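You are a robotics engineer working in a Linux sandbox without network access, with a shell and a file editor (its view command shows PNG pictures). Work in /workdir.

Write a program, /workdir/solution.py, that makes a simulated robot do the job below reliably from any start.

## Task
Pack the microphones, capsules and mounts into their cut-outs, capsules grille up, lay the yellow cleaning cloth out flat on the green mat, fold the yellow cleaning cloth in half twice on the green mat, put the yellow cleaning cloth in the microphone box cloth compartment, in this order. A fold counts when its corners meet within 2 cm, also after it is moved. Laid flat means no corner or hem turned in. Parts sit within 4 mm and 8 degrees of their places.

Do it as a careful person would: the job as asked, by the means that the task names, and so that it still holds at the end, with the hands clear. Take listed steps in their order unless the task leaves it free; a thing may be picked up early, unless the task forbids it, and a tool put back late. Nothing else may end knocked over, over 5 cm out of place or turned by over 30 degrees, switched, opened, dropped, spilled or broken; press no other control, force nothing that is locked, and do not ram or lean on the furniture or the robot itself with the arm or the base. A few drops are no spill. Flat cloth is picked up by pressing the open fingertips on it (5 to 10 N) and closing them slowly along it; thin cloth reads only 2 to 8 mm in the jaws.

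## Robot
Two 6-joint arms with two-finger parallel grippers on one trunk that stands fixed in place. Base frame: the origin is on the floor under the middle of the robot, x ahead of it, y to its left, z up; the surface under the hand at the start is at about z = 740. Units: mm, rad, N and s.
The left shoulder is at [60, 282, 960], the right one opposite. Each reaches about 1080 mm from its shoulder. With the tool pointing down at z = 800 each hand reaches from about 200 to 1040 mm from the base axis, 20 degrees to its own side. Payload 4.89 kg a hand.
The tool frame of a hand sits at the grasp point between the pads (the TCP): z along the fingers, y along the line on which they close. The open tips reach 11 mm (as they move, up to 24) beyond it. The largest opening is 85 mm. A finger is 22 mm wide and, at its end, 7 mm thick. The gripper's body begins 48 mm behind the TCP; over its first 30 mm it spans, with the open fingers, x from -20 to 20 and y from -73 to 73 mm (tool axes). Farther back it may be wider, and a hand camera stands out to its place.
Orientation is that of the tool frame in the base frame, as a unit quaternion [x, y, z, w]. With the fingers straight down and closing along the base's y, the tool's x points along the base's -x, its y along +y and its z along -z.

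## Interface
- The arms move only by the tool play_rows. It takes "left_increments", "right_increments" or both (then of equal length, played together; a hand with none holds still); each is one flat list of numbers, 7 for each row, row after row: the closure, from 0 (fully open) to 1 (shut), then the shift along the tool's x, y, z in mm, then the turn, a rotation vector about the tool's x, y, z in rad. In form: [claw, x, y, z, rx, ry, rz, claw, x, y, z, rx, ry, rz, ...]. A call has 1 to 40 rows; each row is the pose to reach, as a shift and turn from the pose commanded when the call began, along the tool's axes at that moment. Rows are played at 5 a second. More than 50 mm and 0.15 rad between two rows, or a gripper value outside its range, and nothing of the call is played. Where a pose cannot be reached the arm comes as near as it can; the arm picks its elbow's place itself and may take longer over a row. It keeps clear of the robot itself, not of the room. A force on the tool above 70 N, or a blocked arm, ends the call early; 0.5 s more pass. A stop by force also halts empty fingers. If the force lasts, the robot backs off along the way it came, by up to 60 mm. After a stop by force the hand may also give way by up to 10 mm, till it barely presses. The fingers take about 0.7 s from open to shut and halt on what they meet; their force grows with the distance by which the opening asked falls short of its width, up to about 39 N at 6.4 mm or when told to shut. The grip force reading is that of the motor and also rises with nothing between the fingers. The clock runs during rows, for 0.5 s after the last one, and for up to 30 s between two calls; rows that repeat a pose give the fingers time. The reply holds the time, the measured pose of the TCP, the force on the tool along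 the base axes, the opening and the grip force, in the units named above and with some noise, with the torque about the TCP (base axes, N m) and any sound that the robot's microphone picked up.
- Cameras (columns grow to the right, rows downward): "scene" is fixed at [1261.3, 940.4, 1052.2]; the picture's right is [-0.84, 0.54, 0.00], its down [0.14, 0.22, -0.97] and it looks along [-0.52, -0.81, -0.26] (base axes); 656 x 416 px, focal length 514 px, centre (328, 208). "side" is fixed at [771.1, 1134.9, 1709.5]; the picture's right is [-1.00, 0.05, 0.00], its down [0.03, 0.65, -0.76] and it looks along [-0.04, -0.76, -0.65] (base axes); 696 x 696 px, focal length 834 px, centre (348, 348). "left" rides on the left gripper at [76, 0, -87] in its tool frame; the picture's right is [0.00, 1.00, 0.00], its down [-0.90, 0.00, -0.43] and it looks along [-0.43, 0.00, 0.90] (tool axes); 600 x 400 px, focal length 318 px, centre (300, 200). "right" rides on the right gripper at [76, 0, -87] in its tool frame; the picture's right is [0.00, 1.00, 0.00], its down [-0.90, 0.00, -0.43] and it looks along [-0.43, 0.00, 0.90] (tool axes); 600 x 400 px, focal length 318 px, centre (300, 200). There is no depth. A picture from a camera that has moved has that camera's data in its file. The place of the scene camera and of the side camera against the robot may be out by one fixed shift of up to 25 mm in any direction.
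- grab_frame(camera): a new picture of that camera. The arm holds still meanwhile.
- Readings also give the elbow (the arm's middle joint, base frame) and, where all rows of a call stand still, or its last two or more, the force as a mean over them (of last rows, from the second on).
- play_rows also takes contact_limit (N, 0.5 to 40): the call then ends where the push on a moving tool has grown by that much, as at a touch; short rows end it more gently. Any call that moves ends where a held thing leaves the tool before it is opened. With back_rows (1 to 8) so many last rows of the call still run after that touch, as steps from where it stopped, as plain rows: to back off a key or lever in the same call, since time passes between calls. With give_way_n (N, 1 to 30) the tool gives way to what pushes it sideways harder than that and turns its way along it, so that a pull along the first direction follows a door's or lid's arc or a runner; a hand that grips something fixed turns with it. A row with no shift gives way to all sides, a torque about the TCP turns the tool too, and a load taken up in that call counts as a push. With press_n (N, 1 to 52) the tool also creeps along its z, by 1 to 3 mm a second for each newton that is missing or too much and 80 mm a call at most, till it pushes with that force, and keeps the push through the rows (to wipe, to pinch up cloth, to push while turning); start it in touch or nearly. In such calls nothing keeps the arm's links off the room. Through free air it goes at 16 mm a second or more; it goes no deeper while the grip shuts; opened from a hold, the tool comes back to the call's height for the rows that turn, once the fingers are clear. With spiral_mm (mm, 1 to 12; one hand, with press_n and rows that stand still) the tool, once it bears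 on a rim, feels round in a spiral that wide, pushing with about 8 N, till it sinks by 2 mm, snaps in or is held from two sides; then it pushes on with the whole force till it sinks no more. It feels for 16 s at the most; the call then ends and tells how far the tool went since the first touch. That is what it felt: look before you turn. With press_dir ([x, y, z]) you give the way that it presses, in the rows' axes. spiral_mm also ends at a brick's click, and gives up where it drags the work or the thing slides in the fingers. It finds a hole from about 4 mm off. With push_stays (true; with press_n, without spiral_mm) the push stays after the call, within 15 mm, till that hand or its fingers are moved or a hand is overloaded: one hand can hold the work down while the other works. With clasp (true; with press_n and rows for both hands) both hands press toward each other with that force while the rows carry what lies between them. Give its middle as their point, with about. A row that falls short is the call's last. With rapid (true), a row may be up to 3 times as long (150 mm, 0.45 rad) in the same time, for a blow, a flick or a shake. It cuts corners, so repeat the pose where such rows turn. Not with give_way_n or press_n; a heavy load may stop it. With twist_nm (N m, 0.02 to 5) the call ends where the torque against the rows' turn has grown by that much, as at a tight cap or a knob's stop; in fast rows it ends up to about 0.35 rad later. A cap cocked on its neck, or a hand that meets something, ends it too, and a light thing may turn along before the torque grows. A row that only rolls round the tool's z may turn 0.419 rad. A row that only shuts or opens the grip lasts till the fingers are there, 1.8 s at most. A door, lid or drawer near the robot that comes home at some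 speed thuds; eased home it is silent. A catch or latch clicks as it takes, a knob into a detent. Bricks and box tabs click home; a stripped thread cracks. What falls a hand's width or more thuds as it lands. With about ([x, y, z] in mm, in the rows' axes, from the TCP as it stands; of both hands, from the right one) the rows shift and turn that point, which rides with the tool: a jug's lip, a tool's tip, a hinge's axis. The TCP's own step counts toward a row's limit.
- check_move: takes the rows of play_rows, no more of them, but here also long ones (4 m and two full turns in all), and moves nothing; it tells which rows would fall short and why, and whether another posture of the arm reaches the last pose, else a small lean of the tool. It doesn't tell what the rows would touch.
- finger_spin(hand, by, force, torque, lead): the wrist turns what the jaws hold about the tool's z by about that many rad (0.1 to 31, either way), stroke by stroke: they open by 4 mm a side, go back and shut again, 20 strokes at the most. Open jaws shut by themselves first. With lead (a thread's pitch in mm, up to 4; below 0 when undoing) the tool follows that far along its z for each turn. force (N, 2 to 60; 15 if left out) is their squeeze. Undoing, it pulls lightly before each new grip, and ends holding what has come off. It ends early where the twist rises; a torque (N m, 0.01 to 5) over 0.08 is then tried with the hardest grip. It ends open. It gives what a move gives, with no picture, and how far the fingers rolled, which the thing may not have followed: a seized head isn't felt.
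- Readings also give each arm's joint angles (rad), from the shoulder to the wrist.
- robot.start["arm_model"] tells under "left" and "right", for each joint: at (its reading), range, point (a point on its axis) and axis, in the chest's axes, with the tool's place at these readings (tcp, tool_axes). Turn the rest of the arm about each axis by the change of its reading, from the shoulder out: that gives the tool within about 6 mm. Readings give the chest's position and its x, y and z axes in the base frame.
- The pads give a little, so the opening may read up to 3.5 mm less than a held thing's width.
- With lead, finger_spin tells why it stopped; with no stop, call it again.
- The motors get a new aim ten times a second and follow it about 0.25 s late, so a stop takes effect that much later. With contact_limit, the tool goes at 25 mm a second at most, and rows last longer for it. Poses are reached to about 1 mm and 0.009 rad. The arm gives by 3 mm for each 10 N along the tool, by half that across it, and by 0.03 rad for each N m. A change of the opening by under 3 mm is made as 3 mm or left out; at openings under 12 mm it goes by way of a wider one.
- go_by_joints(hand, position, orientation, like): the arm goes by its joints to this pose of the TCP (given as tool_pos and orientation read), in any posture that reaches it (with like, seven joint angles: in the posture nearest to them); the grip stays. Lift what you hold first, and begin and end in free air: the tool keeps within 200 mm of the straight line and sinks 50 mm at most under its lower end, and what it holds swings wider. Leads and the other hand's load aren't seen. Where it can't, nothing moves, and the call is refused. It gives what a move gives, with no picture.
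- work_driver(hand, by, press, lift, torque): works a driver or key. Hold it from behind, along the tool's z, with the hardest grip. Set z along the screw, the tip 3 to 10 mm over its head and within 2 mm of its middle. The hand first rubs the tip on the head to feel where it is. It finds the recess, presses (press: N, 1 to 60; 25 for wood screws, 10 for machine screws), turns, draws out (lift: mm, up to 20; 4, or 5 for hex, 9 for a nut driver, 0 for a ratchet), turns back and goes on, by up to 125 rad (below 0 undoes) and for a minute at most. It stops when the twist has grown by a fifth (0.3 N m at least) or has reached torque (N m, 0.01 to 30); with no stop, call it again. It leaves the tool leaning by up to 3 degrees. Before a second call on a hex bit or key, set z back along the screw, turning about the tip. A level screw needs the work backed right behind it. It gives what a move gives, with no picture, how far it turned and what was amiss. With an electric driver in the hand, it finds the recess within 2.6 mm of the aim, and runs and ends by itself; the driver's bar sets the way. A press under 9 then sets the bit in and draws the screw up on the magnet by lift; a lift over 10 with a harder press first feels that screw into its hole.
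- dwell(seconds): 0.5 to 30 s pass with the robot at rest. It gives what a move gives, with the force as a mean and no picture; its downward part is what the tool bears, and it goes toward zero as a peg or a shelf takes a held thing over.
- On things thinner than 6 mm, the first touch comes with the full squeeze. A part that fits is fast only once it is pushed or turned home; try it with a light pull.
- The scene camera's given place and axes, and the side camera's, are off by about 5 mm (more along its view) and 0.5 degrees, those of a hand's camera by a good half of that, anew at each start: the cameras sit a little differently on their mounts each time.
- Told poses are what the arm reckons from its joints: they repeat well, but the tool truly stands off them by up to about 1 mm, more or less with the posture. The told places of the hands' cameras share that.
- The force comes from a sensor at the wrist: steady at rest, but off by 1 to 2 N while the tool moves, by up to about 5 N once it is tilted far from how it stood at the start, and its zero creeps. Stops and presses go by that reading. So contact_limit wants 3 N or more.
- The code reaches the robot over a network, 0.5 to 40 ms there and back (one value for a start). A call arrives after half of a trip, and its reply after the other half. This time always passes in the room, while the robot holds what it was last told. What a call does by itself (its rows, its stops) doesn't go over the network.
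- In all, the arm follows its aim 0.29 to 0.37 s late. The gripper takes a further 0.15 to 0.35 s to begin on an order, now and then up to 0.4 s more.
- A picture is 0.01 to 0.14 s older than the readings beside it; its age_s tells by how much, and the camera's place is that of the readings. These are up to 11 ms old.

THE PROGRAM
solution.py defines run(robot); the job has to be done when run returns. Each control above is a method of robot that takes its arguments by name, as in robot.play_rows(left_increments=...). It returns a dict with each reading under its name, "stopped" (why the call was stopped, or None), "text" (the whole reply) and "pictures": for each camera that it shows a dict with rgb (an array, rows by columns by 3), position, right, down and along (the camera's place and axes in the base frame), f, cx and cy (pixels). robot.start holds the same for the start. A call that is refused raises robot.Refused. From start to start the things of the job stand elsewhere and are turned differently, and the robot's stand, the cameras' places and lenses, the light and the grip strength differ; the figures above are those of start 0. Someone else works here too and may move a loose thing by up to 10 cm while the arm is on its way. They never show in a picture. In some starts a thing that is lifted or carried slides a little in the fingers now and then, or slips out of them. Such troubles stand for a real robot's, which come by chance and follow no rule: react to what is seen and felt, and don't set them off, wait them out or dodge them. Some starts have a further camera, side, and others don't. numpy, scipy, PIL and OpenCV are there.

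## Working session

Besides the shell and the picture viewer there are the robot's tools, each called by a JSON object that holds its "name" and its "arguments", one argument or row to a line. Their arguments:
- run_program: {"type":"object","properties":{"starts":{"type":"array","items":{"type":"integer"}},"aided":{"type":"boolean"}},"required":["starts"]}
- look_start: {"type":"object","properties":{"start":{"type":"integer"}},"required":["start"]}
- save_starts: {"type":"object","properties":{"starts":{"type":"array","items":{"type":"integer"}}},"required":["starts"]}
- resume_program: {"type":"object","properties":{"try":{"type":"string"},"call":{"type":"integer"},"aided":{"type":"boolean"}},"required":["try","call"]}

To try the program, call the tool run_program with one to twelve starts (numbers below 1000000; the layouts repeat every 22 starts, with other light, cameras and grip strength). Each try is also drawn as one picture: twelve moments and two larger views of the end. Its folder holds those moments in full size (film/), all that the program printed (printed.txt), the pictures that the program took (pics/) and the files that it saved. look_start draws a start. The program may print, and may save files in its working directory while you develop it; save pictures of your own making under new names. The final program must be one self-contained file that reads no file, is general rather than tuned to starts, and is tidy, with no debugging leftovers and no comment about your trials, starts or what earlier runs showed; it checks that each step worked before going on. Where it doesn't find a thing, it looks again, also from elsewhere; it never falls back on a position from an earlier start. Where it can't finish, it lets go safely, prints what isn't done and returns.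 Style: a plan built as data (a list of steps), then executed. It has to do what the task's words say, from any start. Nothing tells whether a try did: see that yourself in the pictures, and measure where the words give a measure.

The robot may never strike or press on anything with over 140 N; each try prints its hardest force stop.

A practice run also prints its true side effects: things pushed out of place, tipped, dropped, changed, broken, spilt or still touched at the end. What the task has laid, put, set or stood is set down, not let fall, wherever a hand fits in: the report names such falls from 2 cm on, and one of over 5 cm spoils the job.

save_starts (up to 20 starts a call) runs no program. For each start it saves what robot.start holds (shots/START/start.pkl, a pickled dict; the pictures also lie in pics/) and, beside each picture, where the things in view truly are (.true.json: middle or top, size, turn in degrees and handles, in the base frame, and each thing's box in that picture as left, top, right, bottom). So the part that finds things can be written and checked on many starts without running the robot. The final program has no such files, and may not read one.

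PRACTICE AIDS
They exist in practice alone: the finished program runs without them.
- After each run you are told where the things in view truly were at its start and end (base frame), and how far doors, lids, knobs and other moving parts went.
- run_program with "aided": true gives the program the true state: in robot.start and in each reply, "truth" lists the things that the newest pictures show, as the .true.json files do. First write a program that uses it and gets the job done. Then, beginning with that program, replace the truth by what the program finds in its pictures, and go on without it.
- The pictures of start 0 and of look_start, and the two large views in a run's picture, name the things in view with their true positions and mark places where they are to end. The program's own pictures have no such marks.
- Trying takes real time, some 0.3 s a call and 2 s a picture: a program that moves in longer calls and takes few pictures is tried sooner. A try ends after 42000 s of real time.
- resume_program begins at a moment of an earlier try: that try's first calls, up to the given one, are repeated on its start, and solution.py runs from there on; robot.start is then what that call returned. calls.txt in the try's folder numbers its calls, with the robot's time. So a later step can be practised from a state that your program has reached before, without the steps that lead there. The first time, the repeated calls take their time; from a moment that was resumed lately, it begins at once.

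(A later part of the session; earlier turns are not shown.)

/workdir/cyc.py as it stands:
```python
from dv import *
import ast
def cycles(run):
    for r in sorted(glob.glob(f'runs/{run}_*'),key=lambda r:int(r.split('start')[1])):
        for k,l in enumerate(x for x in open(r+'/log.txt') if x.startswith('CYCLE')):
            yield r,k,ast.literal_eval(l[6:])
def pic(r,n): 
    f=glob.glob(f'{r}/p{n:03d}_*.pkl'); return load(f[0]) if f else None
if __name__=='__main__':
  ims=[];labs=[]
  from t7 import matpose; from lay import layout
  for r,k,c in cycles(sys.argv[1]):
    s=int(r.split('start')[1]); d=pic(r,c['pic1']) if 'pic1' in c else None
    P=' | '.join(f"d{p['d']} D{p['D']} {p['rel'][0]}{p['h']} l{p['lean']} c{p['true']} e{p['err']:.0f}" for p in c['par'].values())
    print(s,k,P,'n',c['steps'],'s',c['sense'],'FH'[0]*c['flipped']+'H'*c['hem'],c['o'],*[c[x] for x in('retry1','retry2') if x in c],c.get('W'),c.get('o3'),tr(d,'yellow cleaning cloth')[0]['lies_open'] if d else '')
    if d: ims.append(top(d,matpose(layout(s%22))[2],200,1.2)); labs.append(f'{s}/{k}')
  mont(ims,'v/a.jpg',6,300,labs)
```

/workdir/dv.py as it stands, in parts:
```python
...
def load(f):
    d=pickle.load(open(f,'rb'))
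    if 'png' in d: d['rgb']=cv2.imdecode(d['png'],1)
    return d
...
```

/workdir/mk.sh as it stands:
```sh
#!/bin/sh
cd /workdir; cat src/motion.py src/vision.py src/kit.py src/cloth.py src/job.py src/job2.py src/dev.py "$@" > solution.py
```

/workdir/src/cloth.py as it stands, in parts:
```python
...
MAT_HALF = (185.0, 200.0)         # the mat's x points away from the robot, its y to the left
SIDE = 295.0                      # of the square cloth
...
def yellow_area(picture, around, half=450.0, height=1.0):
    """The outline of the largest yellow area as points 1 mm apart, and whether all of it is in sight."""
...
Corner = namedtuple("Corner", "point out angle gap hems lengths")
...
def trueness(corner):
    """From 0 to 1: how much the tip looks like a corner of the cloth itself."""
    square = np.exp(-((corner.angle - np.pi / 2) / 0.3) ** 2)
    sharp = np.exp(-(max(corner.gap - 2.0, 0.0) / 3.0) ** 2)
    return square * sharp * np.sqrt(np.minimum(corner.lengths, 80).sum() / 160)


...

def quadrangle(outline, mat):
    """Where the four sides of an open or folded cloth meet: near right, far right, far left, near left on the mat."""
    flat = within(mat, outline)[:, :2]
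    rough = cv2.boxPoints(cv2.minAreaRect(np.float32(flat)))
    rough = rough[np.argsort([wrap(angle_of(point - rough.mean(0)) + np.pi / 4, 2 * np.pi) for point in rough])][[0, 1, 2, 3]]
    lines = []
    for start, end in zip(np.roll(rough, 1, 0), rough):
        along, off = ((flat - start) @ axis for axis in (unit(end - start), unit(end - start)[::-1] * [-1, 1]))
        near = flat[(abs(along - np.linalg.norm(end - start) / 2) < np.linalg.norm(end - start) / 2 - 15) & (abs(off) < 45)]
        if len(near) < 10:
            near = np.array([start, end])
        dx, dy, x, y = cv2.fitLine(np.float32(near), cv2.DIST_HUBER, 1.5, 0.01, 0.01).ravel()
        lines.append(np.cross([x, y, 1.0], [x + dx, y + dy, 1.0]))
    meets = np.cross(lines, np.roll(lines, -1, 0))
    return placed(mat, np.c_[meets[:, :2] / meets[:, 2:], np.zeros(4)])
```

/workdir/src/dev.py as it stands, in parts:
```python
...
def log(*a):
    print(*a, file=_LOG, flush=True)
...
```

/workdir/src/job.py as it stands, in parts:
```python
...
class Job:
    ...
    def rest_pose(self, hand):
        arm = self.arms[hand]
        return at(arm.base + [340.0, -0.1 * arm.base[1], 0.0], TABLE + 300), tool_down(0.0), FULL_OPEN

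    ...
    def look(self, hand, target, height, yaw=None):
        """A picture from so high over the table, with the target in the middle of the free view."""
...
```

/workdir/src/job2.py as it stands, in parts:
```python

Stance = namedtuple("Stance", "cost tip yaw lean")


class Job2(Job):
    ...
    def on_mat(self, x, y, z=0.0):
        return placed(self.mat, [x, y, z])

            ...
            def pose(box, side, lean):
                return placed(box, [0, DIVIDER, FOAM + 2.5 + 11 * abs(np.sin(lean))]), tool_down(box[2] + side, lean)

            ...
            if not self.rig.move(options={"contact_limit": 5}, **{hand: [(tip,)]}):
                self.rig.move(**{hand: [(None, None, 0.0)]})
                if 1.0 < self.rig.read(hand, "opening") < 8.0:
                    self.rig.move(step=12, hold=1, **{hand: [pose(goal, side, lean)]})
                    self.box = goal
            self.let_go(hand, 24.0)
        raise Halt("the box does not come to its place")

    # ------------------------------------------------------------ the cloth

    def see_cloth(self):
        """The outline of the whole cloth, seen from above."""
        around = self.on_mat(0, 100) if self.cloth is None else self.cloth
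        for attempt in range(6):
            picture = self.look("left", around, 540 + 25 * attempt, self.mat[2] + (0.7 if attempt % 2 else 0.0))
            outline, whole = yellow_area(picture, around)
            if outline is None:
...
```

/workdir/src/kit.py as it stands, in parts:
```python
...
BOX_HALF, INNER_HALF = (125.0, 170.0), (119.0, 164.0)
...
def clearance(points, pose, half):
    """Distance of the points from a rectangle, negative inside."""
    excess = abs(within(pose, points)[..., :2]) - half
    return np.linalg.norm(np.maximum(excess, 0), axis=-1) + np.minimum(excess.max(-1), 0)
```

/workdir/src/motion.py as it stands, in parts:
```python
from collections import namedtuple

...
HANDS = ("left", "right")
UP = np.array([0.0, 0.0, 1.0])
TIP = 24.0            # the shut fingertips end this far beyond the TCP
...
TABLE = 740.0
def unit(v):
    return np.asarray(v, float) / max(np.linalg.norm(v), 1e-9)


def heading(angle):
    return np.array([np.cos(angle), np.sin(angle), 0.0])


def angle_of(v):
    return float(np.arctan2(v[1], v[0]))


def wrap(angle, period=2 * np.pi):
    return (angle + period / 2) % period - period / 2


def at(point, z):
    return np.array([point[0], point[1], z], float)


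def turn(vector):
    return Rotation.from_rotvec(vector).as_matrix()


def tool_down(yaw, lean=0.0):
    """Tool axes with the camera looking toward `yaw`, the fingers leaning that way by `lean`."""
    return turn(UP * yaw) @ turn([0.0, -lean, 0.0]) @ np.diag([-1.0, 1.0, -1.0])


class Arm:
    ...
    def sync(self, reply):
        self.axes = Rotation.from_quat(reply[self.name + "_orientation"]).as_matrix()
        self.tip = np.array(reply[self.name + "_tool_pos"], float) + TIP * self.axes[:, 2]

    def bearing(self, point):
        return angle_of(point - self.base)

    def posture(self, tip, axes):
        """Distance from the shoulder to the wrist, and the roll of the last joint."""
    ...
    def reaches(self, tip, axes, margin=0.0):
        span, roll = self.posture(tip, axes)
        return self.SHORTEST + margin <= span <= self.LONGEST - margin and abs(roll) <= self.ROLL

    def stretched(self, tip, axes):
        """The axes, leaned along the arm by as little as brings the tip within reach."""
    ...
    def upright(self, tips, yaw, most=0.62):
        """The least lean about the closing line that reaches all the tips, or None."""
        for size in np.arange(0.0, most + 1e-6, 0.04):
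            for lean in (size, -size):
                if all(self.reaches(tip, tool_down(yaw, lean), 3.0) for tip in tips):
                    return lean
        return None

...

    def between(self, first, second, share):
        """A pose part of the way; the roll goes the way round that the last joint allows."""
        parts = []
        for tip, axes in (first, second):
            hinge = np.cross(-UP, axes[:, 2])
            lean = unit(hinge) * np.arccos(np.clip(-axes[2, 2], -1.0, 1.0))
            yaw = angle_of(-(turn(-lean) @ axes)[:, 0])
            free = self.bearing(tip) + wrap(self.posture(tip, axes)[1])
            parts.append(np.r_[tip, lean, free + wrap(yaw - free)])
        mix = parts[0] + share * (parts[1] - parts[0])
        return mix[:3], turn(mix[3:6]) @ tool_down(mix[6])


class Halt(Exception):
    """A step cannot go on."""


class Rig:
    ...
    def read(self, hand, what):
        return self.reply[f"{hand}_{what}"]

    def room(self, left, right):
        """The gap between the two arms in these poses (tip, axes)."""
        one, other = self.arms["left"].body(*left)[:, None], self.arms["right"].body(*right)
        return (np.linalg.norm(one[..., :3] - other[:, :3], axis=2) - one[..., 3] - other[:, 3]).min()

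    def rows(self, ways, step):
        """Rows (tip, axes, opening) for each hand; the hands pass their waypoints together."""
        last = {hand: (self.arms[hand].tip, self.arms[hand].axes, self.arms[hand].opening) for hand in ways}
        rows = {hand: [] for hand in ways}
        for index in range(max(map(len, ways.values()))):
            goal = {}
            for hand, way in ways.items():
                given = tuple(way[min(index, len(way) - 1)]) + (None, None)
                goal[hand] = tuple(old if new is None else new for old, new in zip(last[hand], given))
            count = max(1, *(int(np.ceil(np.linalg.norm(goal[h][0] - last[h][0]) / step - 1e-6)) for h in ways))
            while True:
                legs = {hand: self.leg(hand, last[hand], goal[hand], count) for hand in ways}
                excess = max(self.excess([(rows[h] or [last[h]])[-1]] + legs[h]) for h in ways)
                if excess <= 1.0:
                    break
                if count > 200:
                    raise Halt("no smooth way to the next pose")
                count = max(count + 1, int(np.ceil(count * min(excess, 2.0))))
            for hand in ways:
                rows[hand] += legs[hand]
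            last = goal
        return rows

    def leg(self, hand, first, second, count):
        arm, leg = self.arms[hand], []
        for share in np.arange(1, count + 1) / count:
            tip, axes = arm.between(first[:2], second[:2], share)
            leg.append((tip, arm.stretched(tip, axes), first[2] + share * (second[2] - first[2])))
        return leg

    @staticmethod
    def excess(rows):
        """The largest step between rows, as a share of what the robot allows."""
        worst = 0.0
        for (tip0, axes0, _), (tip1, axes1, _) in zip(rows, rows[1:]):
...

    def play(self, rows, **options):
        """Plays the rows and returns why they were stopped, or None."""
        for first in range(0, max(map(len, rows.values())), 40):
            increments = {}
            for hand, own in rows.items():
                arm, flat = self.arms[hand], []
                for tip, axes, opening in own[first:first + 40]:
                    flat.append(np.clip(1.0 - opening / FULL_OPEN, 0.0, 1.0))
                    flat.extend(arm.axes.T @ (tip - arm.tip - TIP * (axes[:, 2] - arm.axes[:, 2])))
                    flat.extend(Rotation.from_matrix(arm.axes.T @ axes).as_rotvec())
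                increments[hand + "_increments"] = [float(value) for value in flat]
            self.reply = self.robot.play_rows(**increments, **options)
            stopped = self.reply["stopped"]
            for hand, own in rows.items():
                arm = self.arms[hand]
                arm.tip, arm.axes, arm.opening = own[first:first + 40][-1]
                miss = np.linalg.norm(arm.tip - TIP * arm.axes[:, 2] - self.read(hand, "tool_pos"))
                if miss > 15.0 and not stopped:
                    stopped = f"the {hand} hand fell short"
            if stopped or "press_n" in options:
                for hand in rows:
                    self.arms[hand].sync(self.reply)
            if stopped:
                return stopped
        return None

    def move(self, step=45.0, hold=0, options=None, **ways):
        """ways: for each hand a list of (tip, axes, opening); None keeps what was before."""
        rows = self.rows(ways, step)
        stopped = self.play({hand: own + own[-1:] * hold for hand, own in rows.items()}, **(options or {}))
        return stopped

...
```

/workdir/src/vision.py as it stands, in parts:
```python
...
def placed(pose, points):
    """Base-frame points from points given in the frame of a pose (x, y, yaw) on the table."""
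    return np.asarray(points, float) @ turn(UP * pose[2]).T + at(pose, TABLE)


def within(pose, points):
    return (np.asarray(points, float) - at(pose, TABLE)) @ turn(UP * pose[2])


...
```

```bash
cd /workdir && python3 - <<'E'
import re
p='src/motion.py'; s=open(p).read()
old=s[s.index("    def between(self"):s.index("class Halt")]
new='''    def turns(self, poses):
        """Whether the last joint can take the short way from each of these poses (tip, axes) to the next."""
        rolls = np.array([self.posture(tip, self.stretched(tip, axes))[1] for tip, axes in poses])
        return abs(rolls).max() < self.ROLL and abs(np.diff(rolls)).max(initial=0.0) < 2.9

    def spelled(self, tip, axes):
        """A pose as tip, lean and yaw; between two of them the roll goes the way round that the last joint allows."""
        lean = unit(np.cross(-UP, axes[:, 2])) * np.arccos(np.clip(-axes[2, 2], -1.0, 1.0))
        free = self.bearing(tip) + wrap(self.posture(tip, axes)[1])
        return np.r_[tip, lean, free + wrap(angle_of(-(turn(-lean) @ axes)[:, 0]) - free)]


'''
s=s.replace(old,new)
old=s[s.index("    def rows(self"):s.index("    def play(self")]
new='''    def rows(self, ways, step):
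        """Rows (tip, axes, opening) for each hand; the hands pass their waypoints together."""
        last = {hand: (self.arms[hand].tip, self.arms[hand].axes, self.arms[hand].opening) for hand in ways}
        rows = {hand: [last[hand]] for hand in ways}
        for index in range(max(map(len, ways.values()))):
            ends = {}
            for hand, way in ways.items():
                given = tuple(way[min(index, len(way) - 1)]) + (None, None)
                goal = tuple(old if new is None else new for old, new in zip(last[hand], given))
                ends[hand] = [np.r_[self.arms[hand].spelled(*pose[:2]), pose[2]] for pose in (last[hand], goal)]
                last[hand] = goal
            count = max(max(np.linalg.norm((end - start)[:3]) / step, np.linalg.norm((end - start)[3:7]) / 0.14, 1.0)
                        for start, end in ends.values())
            for share in np.linspace(0.0, 1.0, int(np.ceil(count - 1e-6)) + 1)[1:]:
                goals = {}
                for hand, (start, end) in ends.items():
                    mix = start + share * (end - start)
                    goals[hand] = mix[:3], self.arms[hand].stretched(mix[:3], turn(mix[3:6]) @ tool_down(mix[6])), mix[7]
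                self.extend(rows, goals)
        return {hand: own[1:] for hand, own in rows.items()}

    @staticmethod
    def extend(rows, goals):
        """Adds each hand's goal to its rows, in as many steps as the robot needs."""
        starts = {hand: rows[hand][-1] for hand in goals}
        spins = {hand: Rotation.from_matrix(goals[hand][1] @ starts[hand][1].T).as_rotvec() for hand in goals}
        count = int(max(max((np.linalg.norm(goals[hand][0] - starts[hand][0]) + TIP * np.linalg.norm(spin)) / 49.5,
                            np.linalg.norm(spin) / 0.148) for hand, spin in spins.items())) + 1
        for share in np.arange(1, count + 1) / count:
            for hand, (tip, axes, opening) in starts.items():
                rows[hand].append((tip + share * (goals[hand][0] - tip), turn(share * spins[hand]) @ axes,
                                   opening + share * (goals[hand][2] - opening)))

'''
s=s.replace(old,new)
s=s.replace('''        stopped = self.play({hand: own + own[-1:] * hold for hand, own in rows.items()}, **(options or {}))
        return stopped''','''        return self.play({hand: own + own[-1:] * hold for hand, own in rows.items()}, **(options or {}))''')
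open(p,'w').write(s)
p='src/cloth.py'; s=open(p).read()
old=s[s.index("def quadrangle"):]
new='''def quadrangle(outline, mat):
    """Corners where the sides of an open or folded cloth meet: near right, far right, far left and near left."""
    flat = within(mat, outline)[:, :2]
    rough = cv2.boxPoints(cv2.minAreaRect(np.float32(flat)))
    rough = rough[np.argsort([angle_of(point - rough.mean(0)) for point in rough])]
    lines = []
    for start, end in zip(np.roll(rough, 1, 0), rough):
        length = np.linalg.norm(end - start)
        along, off = ((flat - start) @ axis for axis in (unit(end - start), unit(end - start)[::-1] * [-1, 1]))
        near = flat[(abs(along - length / 2) < length / 2 - 15) & (abs(off) < 45)]
        dx, dy, x, y = cv2.fitLine(np.float32(near if len(near) > 10 else [start, end]), cv2.DIST_HUBER, 1.5, 0.01, 0.01).ravel()
        lines.append(np.cross([x, y, 1.0], [x + dx, y + dy, 1.0]))
    meets = np.cross(lines, np.roll(lines, -1, 0))
    points = placed(mat, np.c_[meets[:, :2] / meets[:, 2:], np.zeros(4)])
    corners = []
    for point, *others in zip(points, np.roll(points, -1, 0), np.roll(points, 1, 0)):
        hems = [unit(other - point) for other in others]
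        out = -unit(hems[0] + hems[1])
        corners.append(Corner(point, out, np.arccos(hems[0] @ hems[1]), -((outline - point) @ out).max(),
                              hems, [np.linalg.norm(other - point) for other in others]))
    return corners
'''
s=s.replace(old,new); open(p,'w').write(s)
E
cat fake.py; cat t10.py
```

```text
"""Offline dry run with a kinematic fake robot whose pictures are warped from a real one: catches crashes and row limit violations."""
import sys,pickle,numpy as np,json,glob,os,runpy,cv2
from scipy.spatial.transform import Rotation as Rot
from lay import layout
import dv
class Refused(Exception): pass
class Fake:
    Refused=Refused
    def __init__(s,n,src,z):
        s.start=pickle.load(open(f'/workdir/shots/{n}/start.pkl','rb')); s.T=[t for v in layout(n).values() for t in v]; s.start['truth']=s.T; s.cur=dict(s.start); s.t=0; s.src=dv.load(src); s.z=z
    def play_rows(s,**kw):
        r=dict(s.cur); r['pictures']={}
        for h in('left','right'):
            if h+'_increments' not in kw: continue
            a=np.array(kw[h+'_increments']).reshape(-1,7); assert len(a)<=40
            p=np.array(r[h+'_tool_pos']); R=Rot.from_quat(r[h+'_orientation'])
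            z=np.vstack([np.zeros(7),a])
            assert np.linalg.norm(np.diff(z[:,1:4],axis=0),axis=1).max()<=50*(3 if kw.get('rapid') else 1),'step'
            q=Rot.from_rotvec(z[:,4:]); assert (q[:-1].inv()*q[1:]).magnitude().max()<=.15,'turn'
            r[h+'_tool_pos']=(p+R.apply(a[-1,1:4])).round(2).tolist(); r[h+'_orientation']=list((R*q[-1]).as_quat()); r[h+'_opening']=round(max(float(os.environ.get('W',16.5)),85*(1-a[-1,0])),1)
        s.t+=len(a)/5+.5; r['time']=round(s.t,1); s.cur=r; return r
    def grab_frame(s,camera):
        p=dict(s.start['pictures'][camera])
        if camera in('left','right'):
            A=Rot.from_quat(s.cur[camera+'_orientation']).as_matrix()
            p.update(position=s.cur[camera+'_tool_pos']+A@[76,0,-87],right=A[:,1],down=A@dv.unit([-.9,0,-.43]),along=A@dv.unit([-.43,0,.9]))
            p['rgb']=dv.sample(s.src['rgb'],dv.project(s.src,dv.on_level(p,np.dstack(np.meshgrid(np.arange(600),np.arange(400))),s.z)))
        return {'pictures':{camera:p},'truth':s.T,'stopped':None}
if __name__=='__main__':
    f=Fake(int(sys.argv[1]),sys.argv[2],float(sys.argv[3])); os.makedirs('/tmp/f',exist_ok=True)
    os.chdir('/tmp/f'); runpy.run_path('/workdir/solution.py')['run'](f); print('ok',f.t)
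from cyc import *
from t7 import matpose; from lay import layout
for r,k,c in cycles('012'):
    s=int(r.split('start')[1])
    if 'pic1' not in c or s==2: continue
    for n in range(c['pic1'],c['pic1']+3):
        d=pic(r,n)
        if d is None: break
        o,whole=yellow_area(d,on_level(d,[300,130],740.))
        if whole: break
    if d is None: continue
    m=matpose(layout(s%22)); q=quadrangle(o,m); T=tr(d,'yellow cleaning cloth')[0]; t=np.array(T['own_corners'],float)
    j=[np.linalg.norm((t-p)[:,:2],axis=1).argmin() for p in q]
    print(s,k,n-c['pic1'],T['lies_open'],round(area_of(o)/292**2,3),np.linalg.norm(q-np.roll(q,1,0),axis=1).round(),'gap',np.array([np.linalg.norm((o-p)[:,:2],axis=1).min() for p in q]).round(),'miss',np.linalg.norm((t[j]-q)[:,:2],axis=1).round(),'z',t[j,2]-740,within(m,q)[0,:2].round())
```

```bash
cd /workdir && grep -h -B3 -A2 "left the tool" runs/012_*/log.txt | cut -c1-260 | head -50; grep -h "stop\|limit\|touch" runs/012_*/log.txt | sed 's/.* g[0-9.]* //' | sort | uniq -c | sort -rn | head
```

```text
  #47 pic p018 left [[995, 196, 741], [929, 459, 741], [654, 438, 733], [706, 150, 746]] 0.98 746.0
  #48 t=87.5 n=19 l [984.6, 195.0, 768.7] F[-0.6, -0.2, 0.8] o24.5 g0.1 r [708.8, 150.5, 765.7] F[0.1, 0.2, 0.2] o23.5 g0.0
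  #49 t=90.1 n=5 l [986.7, 194.6, 766.9] F[-0.9, 0.1, 8.1] o0.0 g29.4 r [709.3, 151.3, 764.1] F[0.8, 1.7, 7.6] o0.8 g38.1
  #50 t=91.1 n=3 l [986.2, 194.8, 777.6] F[0.1, 0.1, 0.2] o0.0 g29.6 r [708.6, 150.2, 774.5] F[0.2, -0.2, -0.2] o0.8 g39.3 stopped in row 3 (left hand): the held thing left the tool; the commanded pose is now the measured one
  #51 pic p019 left [[991, 183, 741], [927, 451, 741], [653, 428, 740], [708, 151, 757]] 0.97 757.0
  #52 pic p020 right [[991, 183, 741], [927, 451, 741], [653, 428, 740], [708, 151, 757]] 0.97 757.0
--
  #93 t=168.3 n=2 l [570.6, 267.5, 847.2] F[0.0, 0.0, -0.2] o36.0 g0.0 r [770.3, 71.2, 844.9] F[0.4, 0.3, -0.4] o36.0 g0.1
  #94 t=169.9 n=5 l [576.8, 265.4, 766.0] F[-0.3, -0.3, 0.2] o28.0 g0.0 r [770.4, 76.2, 766.5] F[-0.3, 0.3, 0.7] o28.0 g0.1
  #95 t=177.5 n=7 l [576.9, 265.4, 768.9] F[-0.8, -0.7, 8.1] o1.5 g38.5 r [771.1, 76.8, 764.2] F[-0.3, 0.9, 8.1] o0.0 g4.8
  #96 t=178.4 n=3 l [576.7, 265.9, 780.8] F[-0.5, -0.7, -0.7] o1.5 g38.8 r [770.6, 76.2, 775.3] F[0.0, 0.3, -0.4] o0.0 g5.1 stopped in row 3 (right hand): the held thing left the tool; the commanded pose is now the measured one
  #97 t=179.9 n=1 r [770.5, 76.2, 775.2] F[-0.1, 0.4, -0.3] o36.0 g0.0
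  #98 t=181.0 n=2 r [770.4, 76.3, 845.8] F[-0.6, 0.2, 0.2] o36.0 g0.0
--
  #142 t=274.8 n=2 l [781.3, 499.5, 846.9] F[-0.7, 0.4, 0.0] o36.0 g0.0 r [576.5, 312.5, 845.1] F[-0.2, 0.4, -0.5] o36.0 g0.1
  #143 t=276.4 n=5 l [780.6, 493.9, 766.8] F[-0.8, -0.2, 0.2] o28.0 g0.1 r [580.2, 310.3, 766.1] F[-0.5, 0.4, 0.6] o28.0 g0.1
  #144 t=284.0 n=7 l [780.6, 493.2, 765.3] F[-2.6, -0.3, 8.4] o0.0 g5.8 r [581.6, 311.7, 764.1] F[2.4, 1.2, 8.1] o1.5 g38.9
  #145 t=284.9 n=3 l [780.4, 493.3, 777.3] F[-1.0, -0.4, -0.2] o0.0 g5.4 r [579.9, 310.3, 775.5] F[-0.2, 0.5, -0.2] o1.5 g39.0 stopped in row 3 (left hand): the held thing left the tool; the commanded pose is now the measured one
  #146 t=286.4 n=1 l [780.4, 493.3, 777.3] F[-1.1, -0.5, -0.1] o36.0 g0.1
  #147 t=287.4 n=2 l [780.0, 493.2, 846.5] F[-0.5, -0.1, 0.2] o36.0 g0.1
--
  #112 t=210.0 n=2 r [562.0, 20.5, 846.5] F[-0.1, 0.2, 0.0] o35.9 g0.1
  #113 t=211.7 n=5 r [558.3, 23.7, 766.3] F[0.0, 0.5, -0.3] o28.1 g0.0
  #114 t=219.2 n=7 r [557.9, 24.0, 764.8] F[-2.6, 1.0, 8.9] o0.0 g2.1
  #115 t=220.1 n=3 r [557.6, 23.9, 776.6] F[-0.3, -0.3, -0.8] o0.0 g0.1 stopped in row 3 (right hand): the held thing left the tool; the commanded pose is now the measured one
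  #116 t=221.6 n=1 r [557.6, 23.8, 776.7] F[-0.1, 0.1, -0.7] o35.9 g0.0
  #117 t=222.7 n=2 r [557.8, 24.0, 846.4] F[-0.2, 0.2, -0.6] o35.9 g0.2
--
  #133 t=277.0 n=2 l [827.7, 628.4, 845.9] F[0.3, 0.0, -0.3] o36.0 g0.0 r [573.3, 342.3, 846.9] F[-0.4, -0.4, 0.1] o36.0 g0.1
  #134 t=278.7 n=5 l [827.8, 621.8, 766.5] F[0.1, -0.7, 0.5] o27.9 g0.0 r [577.5, 343.3, 767.6] F[0.4, 0.0, 0.0] o27.9 g0.0
  #135 t=286.6 n=7 l [827.7, 621.5, 764.0] F[0.8, -0.6, 7.2] o2.3 g11.8 r [578.0, 344.6, 766.3] F[1.8, -0.7, 9.3] o0.0 g2.2
  #136 t=287.6 n=3 l [827.7, 621.7, 775.1] F[0.3, -0.2, -1.0] o2.3 g11.3 r [577.3, 344.5, 777.3] F[0.1, -0.1, -0.2] o0.0 g0.1 stopped in row 3 (right hand): the held thing left the tool; the commanded pose is now the measured one
  #137 t=289.1 n=1 r [577.3, 344.5, 777.4] F[0.2, -0.1, -0.1] o36.0 g0.0
  #138 t=290.2 n=2 r [577.3, 344.2, 846.8] F[0.6, 0.0, 0.3] o36.0 g0.1
--
  #88 pic p027 left [[578, 310, 755], [699, 161, 741], [932, 298, 742], [752, 529, 746]] 0.86 765.0
  #89 t=193.9 n=8 l [744.6, 345.2, 1236.4] F[-0.6, -1.6, 0.4] o84.9 g0.1
  #90 pic p028 left [[578, 310, 755], [699, 161, 741], [932, 298, 742], [752, 529, 746]] 0.86 765.0
  #91 t=199.3 n=19 l [931.4, 288.7, 766.3] F[0.0, -0.6, 1.2] o23.9 g0.0 r [705.5, 164.1, 792.4] F[-1.7, -1.9, 4.0] o20.0 g0.1 stopped in row 19 (right hand): the held thing left the tool; the commanded pose is now the measured one
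Traceback (most recent call last):
  File "solution.py", line 1202, in run
--
                          ^^^^^^^^^^^^^^^^^^^^^^^^^^^^^^^^^^^^^^^^^
  File "solution.py", line 679, in must
    raise Halt(stopped)
<run_path>.Halt: stopped in row 19 (right hand): the held thing left the tool; the commanded pose is now the measured one

      6 stopped in row 6 (left hand): the force on the tool changed by as much as was asked; the commanded pose now lies on the row's line, as far along as th
      3 stopped in row 3 (right hand): the held thing left the tool; the commanded pose is now the measured one
      2 stopped in row 7 (left hand): the force on the tool changed by as much as was asked; the commanded pose now lies on the row's line, as far along as th
      2 stopped in row 5 (left hand): the force on the tool changed by as much as was asked; the commanded pose now lies on the row's line, as far along as th
      2 stopped in row 3 (left hand): the held thing left the tool; the commanded pose is now the measured one
      2     raise Halt(stopped)
      1 stopped in row 8 (left hand): the force on the tool changed by as much as was asked; the commanded pose now lies on the row's line, as far along as th
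      1 stopped in row 4 (left hand): the force on the tool changed by as much as was asked; the commanded pose now lies on the row's line, as far along as th
      1 stopped in row 22 (left hand): the force on the tool changed by as much as was asked; the commanded pose now lies on the row's line, as far along as t
      1 stopped in row 19 (right hand): the held thing left the tool; the commanded pose is now the measured one
```

```bash
cd /workdir && python3 - <<'E'
p='src/job2.py'; s=open(p).read()
s=s[:s.index("    # ------------------------------------------------------------ the cloth")]
s=s.replace('''Stance = namedtuple("Stance", "cost tip yaw lean")
''','''PINCH, LAYER = 24.0, 2.0          # the opening with which a pinch begins; the cloth's thickness
HANG = 335.0                      # height from which the cloth hangs free
Grip = namedtuple("Grip", "cost corner inset swing tip yaw lean")
Landing = namedtuple("Landing", "spot axes corner flipped")
''').replace("y + 235","y + 250")
s+='''    # ------------------------------------------------------------ taking and laying the cloth

    def see_cloth(self):
        """The outline of the whole cloth, seen from above."""
        around = self.on_mat(0, 100) if self.cloth is None else self.cloth
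        for attempt in range(6):
            yaw = self.mat[2] + (0.0, 0.7, -0.5)[attempt % 3]
            picture = self.look("left", around - 25 * heading(yaw), 540 + 25 * attempt, yaw)
            outline, whole = yellow_area(picture, around)
            if outline is None:
                around = self.on_mat(*[(0, 300), (200, 0), (-100, -200)][attempt % 3])
                continue
            self.cloth = (outline.min(0) + outline.max(0)) / 2
            if whole and np.linalg.norm(self.cloth - around) < 120:
                return outline
            around = self.cloth
        raise Halt("the cloth is not to be seen")

    def grips(self, hand, corner, closing, deeper=0.0):
        """Ways to stand with both fingertips on the corner; first come the upright ones that close along this direction."""
        arm, found = self.arms[hand], []
        for swing in np.radians(np.arange(-90, 91, 15)):
            inset = 22.0 + deeper + 7.0 * min(abs(swing) / 0.78, 1.0)
            spot, line = at(corner.point - inset * corner.out, TABLE), angle_of(corner.out) + swing
            if clearance(spot, self.box, BOX_HALF) < 28 or within(self.mat, spot)[0] < -MAT_HALF[0] - 20:
                continue
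            for yaw in (line + np.pi / 2, line - np.pi / 2):
                least = arm.upright([spot, spot + UP * 60], yaw)
                for lean in () if least is None else (least, least + 0.16, least - 0.16):
                    tip = spot + heading(yaw) * np.clip(40 * lean, -5, 5) + UP * (11 * abs(np.sin(lean)) - 0.6)
                    if abs(lean) < 0.63 and arm.reaches(tip, tool_down(yaw, lean)):
                        cost = (abs(wrap(line - closing)) + 1.5 * max(0, abs(swing) - 0.8) + 1.5 * abs(lean)
                                + 0.05 * abs(arm.posture(tip, tool_down(yaw, lean))[1]))
                        found.append(Grip(cost, corner, inset, swing, tip, yaw, lean))
        return sorted(found, key=lambda grip: grip.cost)

    def landing(self, grip, point, out, flipped):
        """Where the hand lets go so that its corner comes to lie at this point, pointing out this way."""
        line = angle_of(out) + (-grip.swing if flipped else grip.swing)
        yaw = grip.yaw + line + np.pi * flipped - angle_of(grip.corner.out) - grip.swing
        return Landing(at(point - grip.inset * out - PINCH / 2 * heading(line), TABLE), tool_down(yaw), at(point, TABLE), flipped)

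    def choose(self, aims, flipped):
        """aims: for each hand (corner, closing, deeper, goal point, goal out). The best grips that can also land, or None."""
        options = []
        for hand, (corner, closing, deeper, point, out) in aims.items():
            arm, own = self.arms[hand], []
            for grip in self.grips(hand, corner, closing, deeper):
                landing = self.landing(grip, point, out, flipped)
                poses = [(grip.tip, tool_down(grip.yaw, grip.lean)), (landing.spot, arm.stretched(landing.spot, landing.axes))]
                if arm.turns(poses) and arm.reaches(*poses[1]):
                    own.append((grip, poses))
            options.append(own[:30])
        for choice in sorted(itertools.product(*options), key=lambda choice: sum(grip.cost for grip, _ in choice)):
            poses = dict(zip(aims, (poses for _, poses in choice)))
            if len(aims) == 1 or all(self.rig.room(left, right) > 4 for left, right in zip(poses["left"], poses["right"])):
                return dict(zip(aims, (grip for grip, _ in choice)))
        return None

    def pinch(self, grips, layers=1):
        """Presses the open fingertips on the cloth and shuts them; tells whether all these hands hold so many layers."""
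        rig, missing = self.rig, list(grips)
        for attempt in range(3):
            poses = {hand: (grips[hand].tip - 4 * attempt * grips[hand].corner.out + UP * LAYER * (layers - 1),
                            tool_down(grips[hand].yaw, grips[hand].lean)) for hand in missing}
            width = PINCH + 4 * attempt
            ways = {hand: [(at(self.arms[hand].tip, max(self.arms[hand].tip[2], TABLE + 60)),), (tip + UP * 75, axes, width),
                           (tip + UP * 30,), (tip + UP * 12,), (tip + UP * 4,)] for hand, (tip, axes) in poses.items()}
            if rig.move(**ways):
                break
            openings = [width] * 4 + list(np.linspace(width, 0, V["steps"] + 1)[1:])
            rig.play({hand: [(tip + UP * 4, axes, opening) for opening in openings] for hand, (tip, axes) in poses.items()},
                     press_n=8 + attempt)
            rig.move(step=8, hold=1, **{hand: [(self.arms[hand].tip + UP * 16,)] for hand in missing})
            for hand in missing:
                self.arms[hand].sync(rig.reply)
            log("PINCH", attempt, layers, {hand: (rig.read(hand, "opening"), round(np.degrees(grips[hand].swing)), round(np.degrees(grips[hand].lean))) for hand in missing})
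            missing = [hand for hand in missing if not self.holds(hand, layers)]
            if not missing:
                return True
            rig.move(**{hand: [(None, None, 36.0)] for hand in missing})
        self.set_down(grips)
        return False

    def holds(self, hand, layers=1):
        return self.arms[hand].opening == 0 and self.rig.read(hand, "opening") > V["least"][layers]

    def set_down(self, hands):
        """Lowers what the hands hold, lets go and lifts them clear."""
        for hand in hands:
            if self.holds(hand):
                self.rig.move(options={"contact_limit": 5}, **{hand: [(at(self.arms[hand].tip, TABLE + 14),)]})
        self.rig.move(**{hand: [(None, None, 36.0)] for hand in hands})
        self.rig.move(**{hand: [(self.arms[hand].tip + UP * 70,)] for hand in hands})

    def low(self, hand, point, axes, height, opening=0.0):
        """The pose over this point at which the lowest edge of the fingers is so high over the table."""
        axes = self.arms[hand].stretched(at(point, TABLE + height), axes)
        return at(point, TABLE + height + 11 * abs(axes[2, 0]) + (7 + opening / 2) * abs(axes[2, 1])), axes, opening

    def lay(self, ways, landings, height, sweep=True):
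        """Carries the cloth along the ways, lowers it, and smooths each pinched corner out with the opened fingers."""
        down, off = {}, {}
        for hand, (spot, axes, corner, flipped) in landings.items():
            way = unit(corner - spot)
            down[hand] = ways[hand] + [self.low(hand, spot + way * along, axes, height + over)
                                       for along, over in (((-16, 14), (0, 0)) if flipped else ((3, 12), (0, 0)))]
            shares = (0, 0, 0, 0, 0.15, 0.3, 0.45, 0.6, 0.8, 1.0, 1.2) if sweep else (0, 0, 0, 0, 0)
            off[hand] = [self.low(hand, spot + share * (corner - spot), axes, height, 14.0 if sweep else 30.0) for share in shares]
            off[hand] += [(off[hand][-1][0] + UP * rise,) for rise in (10, 35, 75)]
        stopped = self.rig.move(step=32, hold=1, **down)
        log("LAID", stopped, [self.rig.read(hand, "opening") for hand in landings])
        if stopped:
            self.set_down(landings)
            return False
        if V["closeups"]:
            [self.rig.picture(hand) for hand in landings]
        if self.rig.move(**off):
            self.set_down(landings)
        return True

    # ------------------------------------------------------------ laying it flat

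    def front(self):
        """The mat's x at which the cloth's near hem is to lie."""
        return next((x for x in np.arange(-183, -100, 8.0) if self.arms["left"].reaches(self.on_mat(x, 80), tool_down(0), 40)), -105)

    def trail(self, way):
        """A corner brought along this way to the mat's right side: its place and direction."""
        return self.on_mat(self.front() + 150, -205), heading(self.mat[2] - np.pi / 2)

    def fetch(self, corner):
        """Draws the cloth out by this corner to the mat's right side, where both hands reach it."""
        point, out = self.trail(None)
        flipped = corner.out @ out < -0.3
        grips = self.choose({"left": (corner, angle_of(corner.out), 0.0, point, out)}, flipped)
        if grips is None:
            return False
        log("FETCH", within(self.mat, corner.point), round(trueness(corner), 2), flipped)
        if self.pinch(grips):
            landing = self.landing(grips["left"], point, out, flipped)
            start = self.arms["left"].tip
            way = [(at(start + 0.3 * (landing.spot - start), TABLE + V["lift"]),), (landing.spot - 40 * out + UP * 35, landing.axes)]
            self.lay({"left": way}, {"left": landing}, LAYER + 0.5)
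            self.cloth = point - 190 * out
        return True

    def pairs(self, corners, random):
        """Pairs of tips for the left and the right hand with their worth; the ends of one hem are worth most."""
        ahead, pairs = heading(self.mat[2]), []
        for left, right in itertools.permutations(corners, 2):
            apart, along = np.linalg.norm(left.point - right.point), unit(left.point - right.point)
            if 100 < apart < SIDE + 22:
                hem = apart > SIDE - 25 and min(max(way @ along for way in right.hems), max(-way @ along for way in left.hems)) > 0.95
                sure = [trueness(left), trueness(right)]
                worth = (sum(sure) + hem * (0.3 + sure[0] * sure[1]) + 0.3 * apart / SIDE + 0.15 * random.random()
                         + 0.2 * np.cross(ahead, along)[2] + 1.0 * hem * (ahead @ (left.out + right.out) > 1.0))
                pairs.append((worth, left, right))
        return sorted(pairs, key=lambda pair: -pair[0])

    def spread(self, left, right):
        """Hangs the cloth from these two tips, stretches it and draws it down flat; False if the hands can't take them."""
        rig, ahead = self.rig, heading(self.mat[2])
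        aside, near = np.cross(UP, ahead), self.front()
        outward = np.cross(left.point - right.point, UP)
        flipped = outward @ (left.out + right.out) > 0
        outs = {"left": unit(aside - ahead), "right": unit(-aside - ahead)}
        aims = {}
        for hand, corner, y in (("left", left, RIGHT_HEM + SIDE), ("right", right, RIGHT_HEM)):
            swing = np.clip(wrap(angle_of(outward * (1 if flipped else -1)) - angle_of(corner.out)), -0.8, 0.8) * V["across"]
            aims[hand] = corner, angle_of(corner.out) + swing, 0.0, self.on_mat(near, y), outs[hand]
        grips = self.choose(aims, flipped)
        if grips is None:
            return False
        log("SPREAD", flipped, [(within(self.mat, c.point)[:2].round().tolist(), round(trueness(c), 2)) for c in (left, right)])
        if not self.pinch(grips):
            return True
        landings = {hand: self.landing(grips[hand], *aims[hand][3:], flipped) for hand in HANDS}
        y = within(self.mat, landings["right"].spot)[1]
        x = next((x for x in np.arange(near + 390, 0, -10.0) if all(
            arm.reaches(tip, arm.stretched(tip, landings[hand].axes)) for hand, arm in self.arms.items()
            for tip in [self.on_mat(x, y + SIDE * (hand == "left"), HANG)])), 0.0)

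        def poses(x, z, width):
            return {hand: (self.on_mat(x, y + width * (hand == "left"), z), landings[hand].axes) for hand in HANDS}

        width = np.clip(np.linalg.norm(self.arms["left"].tip - self.arms["right"].tip) - 10, 150, SIDE - 50)
        if rig.move(step=40, **{hand: [(self.arms[hand].tip + UP * 130,), pose] for hand, pose in poses(x, HANG, width).items()}):
            self.set_down(HANDS)
            return True
        taut = rig.move(step=4, options={"contact_limit": 3}, left=[poses(x, HANG, SIDE + 5)["left"]])
        width = np.linalg.norm(self.arms["left"].tip - self.arms["right"].tip) - V["slack"]
        log("WIDTH", round(width), bool(taut), [rig.read(hand, "opening") for hand in HANDS], x)
        if not (taut and all(map(self.holds, HANDS))):
            self.string_out(grips)
            return True
        shift = landings["right"].spot + width * aside - landings["left"].spot
        shift = aside * (shift @ aside)
        landings["left"] = landings["left"]._replace(spot=landings["left"].spot + shift, corner=landings["left"].corner + shift)
        ways = {hand: [poses(x, z, width)[hand] for x, z in ((x, HANG), (x - 5, HANG - 25), (near + 90, 45))] for hand in HANDS}
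        self.lay(ways, landings, LAYER + V["h0"])
        self.cloth = self.on_mat(near + SIDE / 2, RIGHT_HEM + SIDE / 2)
        return True

    def string_out(self, grips):
        """Lets the cloth hang from one hand and lays it out lengthwise, so that its far corner is told from the others."""
        hand = "left" if self.holds("left") else "right"
        other = HANDS[hand == "left"]
        self.rig.move(**{other: [(None, None, 36.0)]})
        self.rig.move(**{other: [self.rest_pose(other)]})
        point, out = self.trail(None)
        if not self.holds(hand) or hand == "right":
            return self.set_down([hand])
        landing = self.landing(grips[hand], point, out, False)
        way = [(point - 400 * out + UP * (HANG + 60), landing.axes), (landing.spot - 40 * out + UP * 35,)]
        self.lay({hand: way}, {hand: landing}, LAYER + 0.5)
        self.cloth = point - 190 * out

    # ------------------------------------------------------------ folding

    def fold(self, moves, layers, closing, pull=0.0):
        """moves: for each hand the corner that it takes and the corner on which that is to lie."""
        aims = {}
        for hand, (corner, goal) in moves.items():
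            across = angle_of(corner.point - goal.point)
            aims[hand] = (corner, across + (1 - closing) * wrap(angle_of(corner.out) - across), V["deeper"][layers],
                          goal.point + pull * heading(across), goal.out)
        grips = self.choose(aims, True)
        if grips is None or not self.pinch(grips, layers):
            return None
        return grips

    def turn_over(self, grips, goals, layers, low_start=True):
        ways, landings = {}, {}
        for hand, grip in grips.items():
            landing = landings[hand] = self.landing(grip, goals[hand].point, goals[hand].out, True)
            span = np.linalg.norm(at(grip.corner.point - goals[hand].point, 0)) if low_start else SIDE
            back = unit(at(grip.corner.point - goals[hand].point, 0))
            reach = span / 2 - abs((landing.spot - landing.corner) @ back)
            shape = ((1.65, 0.5), (1.0, 0.85), (0.45, 0.55)) if low_start else ((1.0, 0.85), (0.45, 0.55))
            ways[hand] = [(landing.spot + reach * (along * back + up * UP), landing.axes if along < 1.5 else None) for along, up in shape]
        return self.lay(ways, landings, 2 * layers * LAYER + V["h%d" % layers])
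'''
s=s.replace("HANG = 335.0 ","RIGHT_HEM = -192.0                # the mat's y at which the cloth's right hem is to lie\nHANG = 335.0 ")
open(p,'w').write(s)
p='src/motion.py'; s=open(p).read()
s=s.replace("from collections import namedtuple","import itertools\nfrom collections import namedtuple"); open(p,'w').write(s)
E
python3 - <<'E'
import pickle
for s in range(24):
    st=pickle.load(open(f'/workdir/shots/{s}/start.pkl','rb')); print(s,st['left_tool_pos'],st['right_tool_pos'])
E
```

```text
0 [532.7, 284.9, 1035.9] [566.7, -264.7, 1005.8]
1 [620.8, 296.0, 1030.6] [657.5, -247.6, 1067.4]
2 [571.5, 288.2, 1016.8] [658.0, -294.1, 990.2]
3 [705.3, 226.1, 981.5] [606.6, -318.2, 1000.3]
4 [514.4, 223.2, 1015.3] [528.1, -188.8, 1050.7]
5 [532.4, 174.9, 990.6] [561.6, -304.0, 1010.6]
6 [729.7, 334.7, 993.4] [614.4, -189.9, 1021.7]
7 [623.9, 307.6, 1028.5] [640.5, -309.9, 1061.5]
8 [548.2, 117.3, 1073.5] [613.1, -258.1, 1021.1]
9 [607.4, 313.2, 1079.6] [544.8, -265.7, 1043.1]
10 [575.7, 269.0, 1080.6] [711.7, -276.6, 985.4]
11 [631.0, 303.2, 994.1] [541.6, -144.4, 1044.0]
12 [632.1, 271.7, 992.5] [521.2, -205.7, 1030.2]
13 [564.6, 209.0, 1044.0] [599.3, -210.9, 1032.8]
14 [614.0, 266.0, 1009.0] [519.5, -211.1, 1013.7]
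15 [542.8, 138.4, 1089.7] [585.0, -287.9, 1060.4]
16 [628.9, 238.5, 1048.2] [688.0, -299.6, 980.6]
17 [604.0, 250.8, 1009.8] [641.2, -220.5, 992.1]
18 [590.1, 214.9, 1076.9] [686.4, -383.6, 998.6]
19 [580.9, 234.9, 1083.7] [640.6, -283.1, 1006.1]
20 [672.7, 213.7, 1018.7] [532.0, -337.5, 1066.2]
21 [629.4, 277.2, 996.3] [580.8, -314.0, 1007.3]
22 [664.2, 308.7, 990.0] [630.2, -261.1, 997.0]
23 [554.4, 261.0, 1072.2] [631.3, -199.8, 988.4]
```

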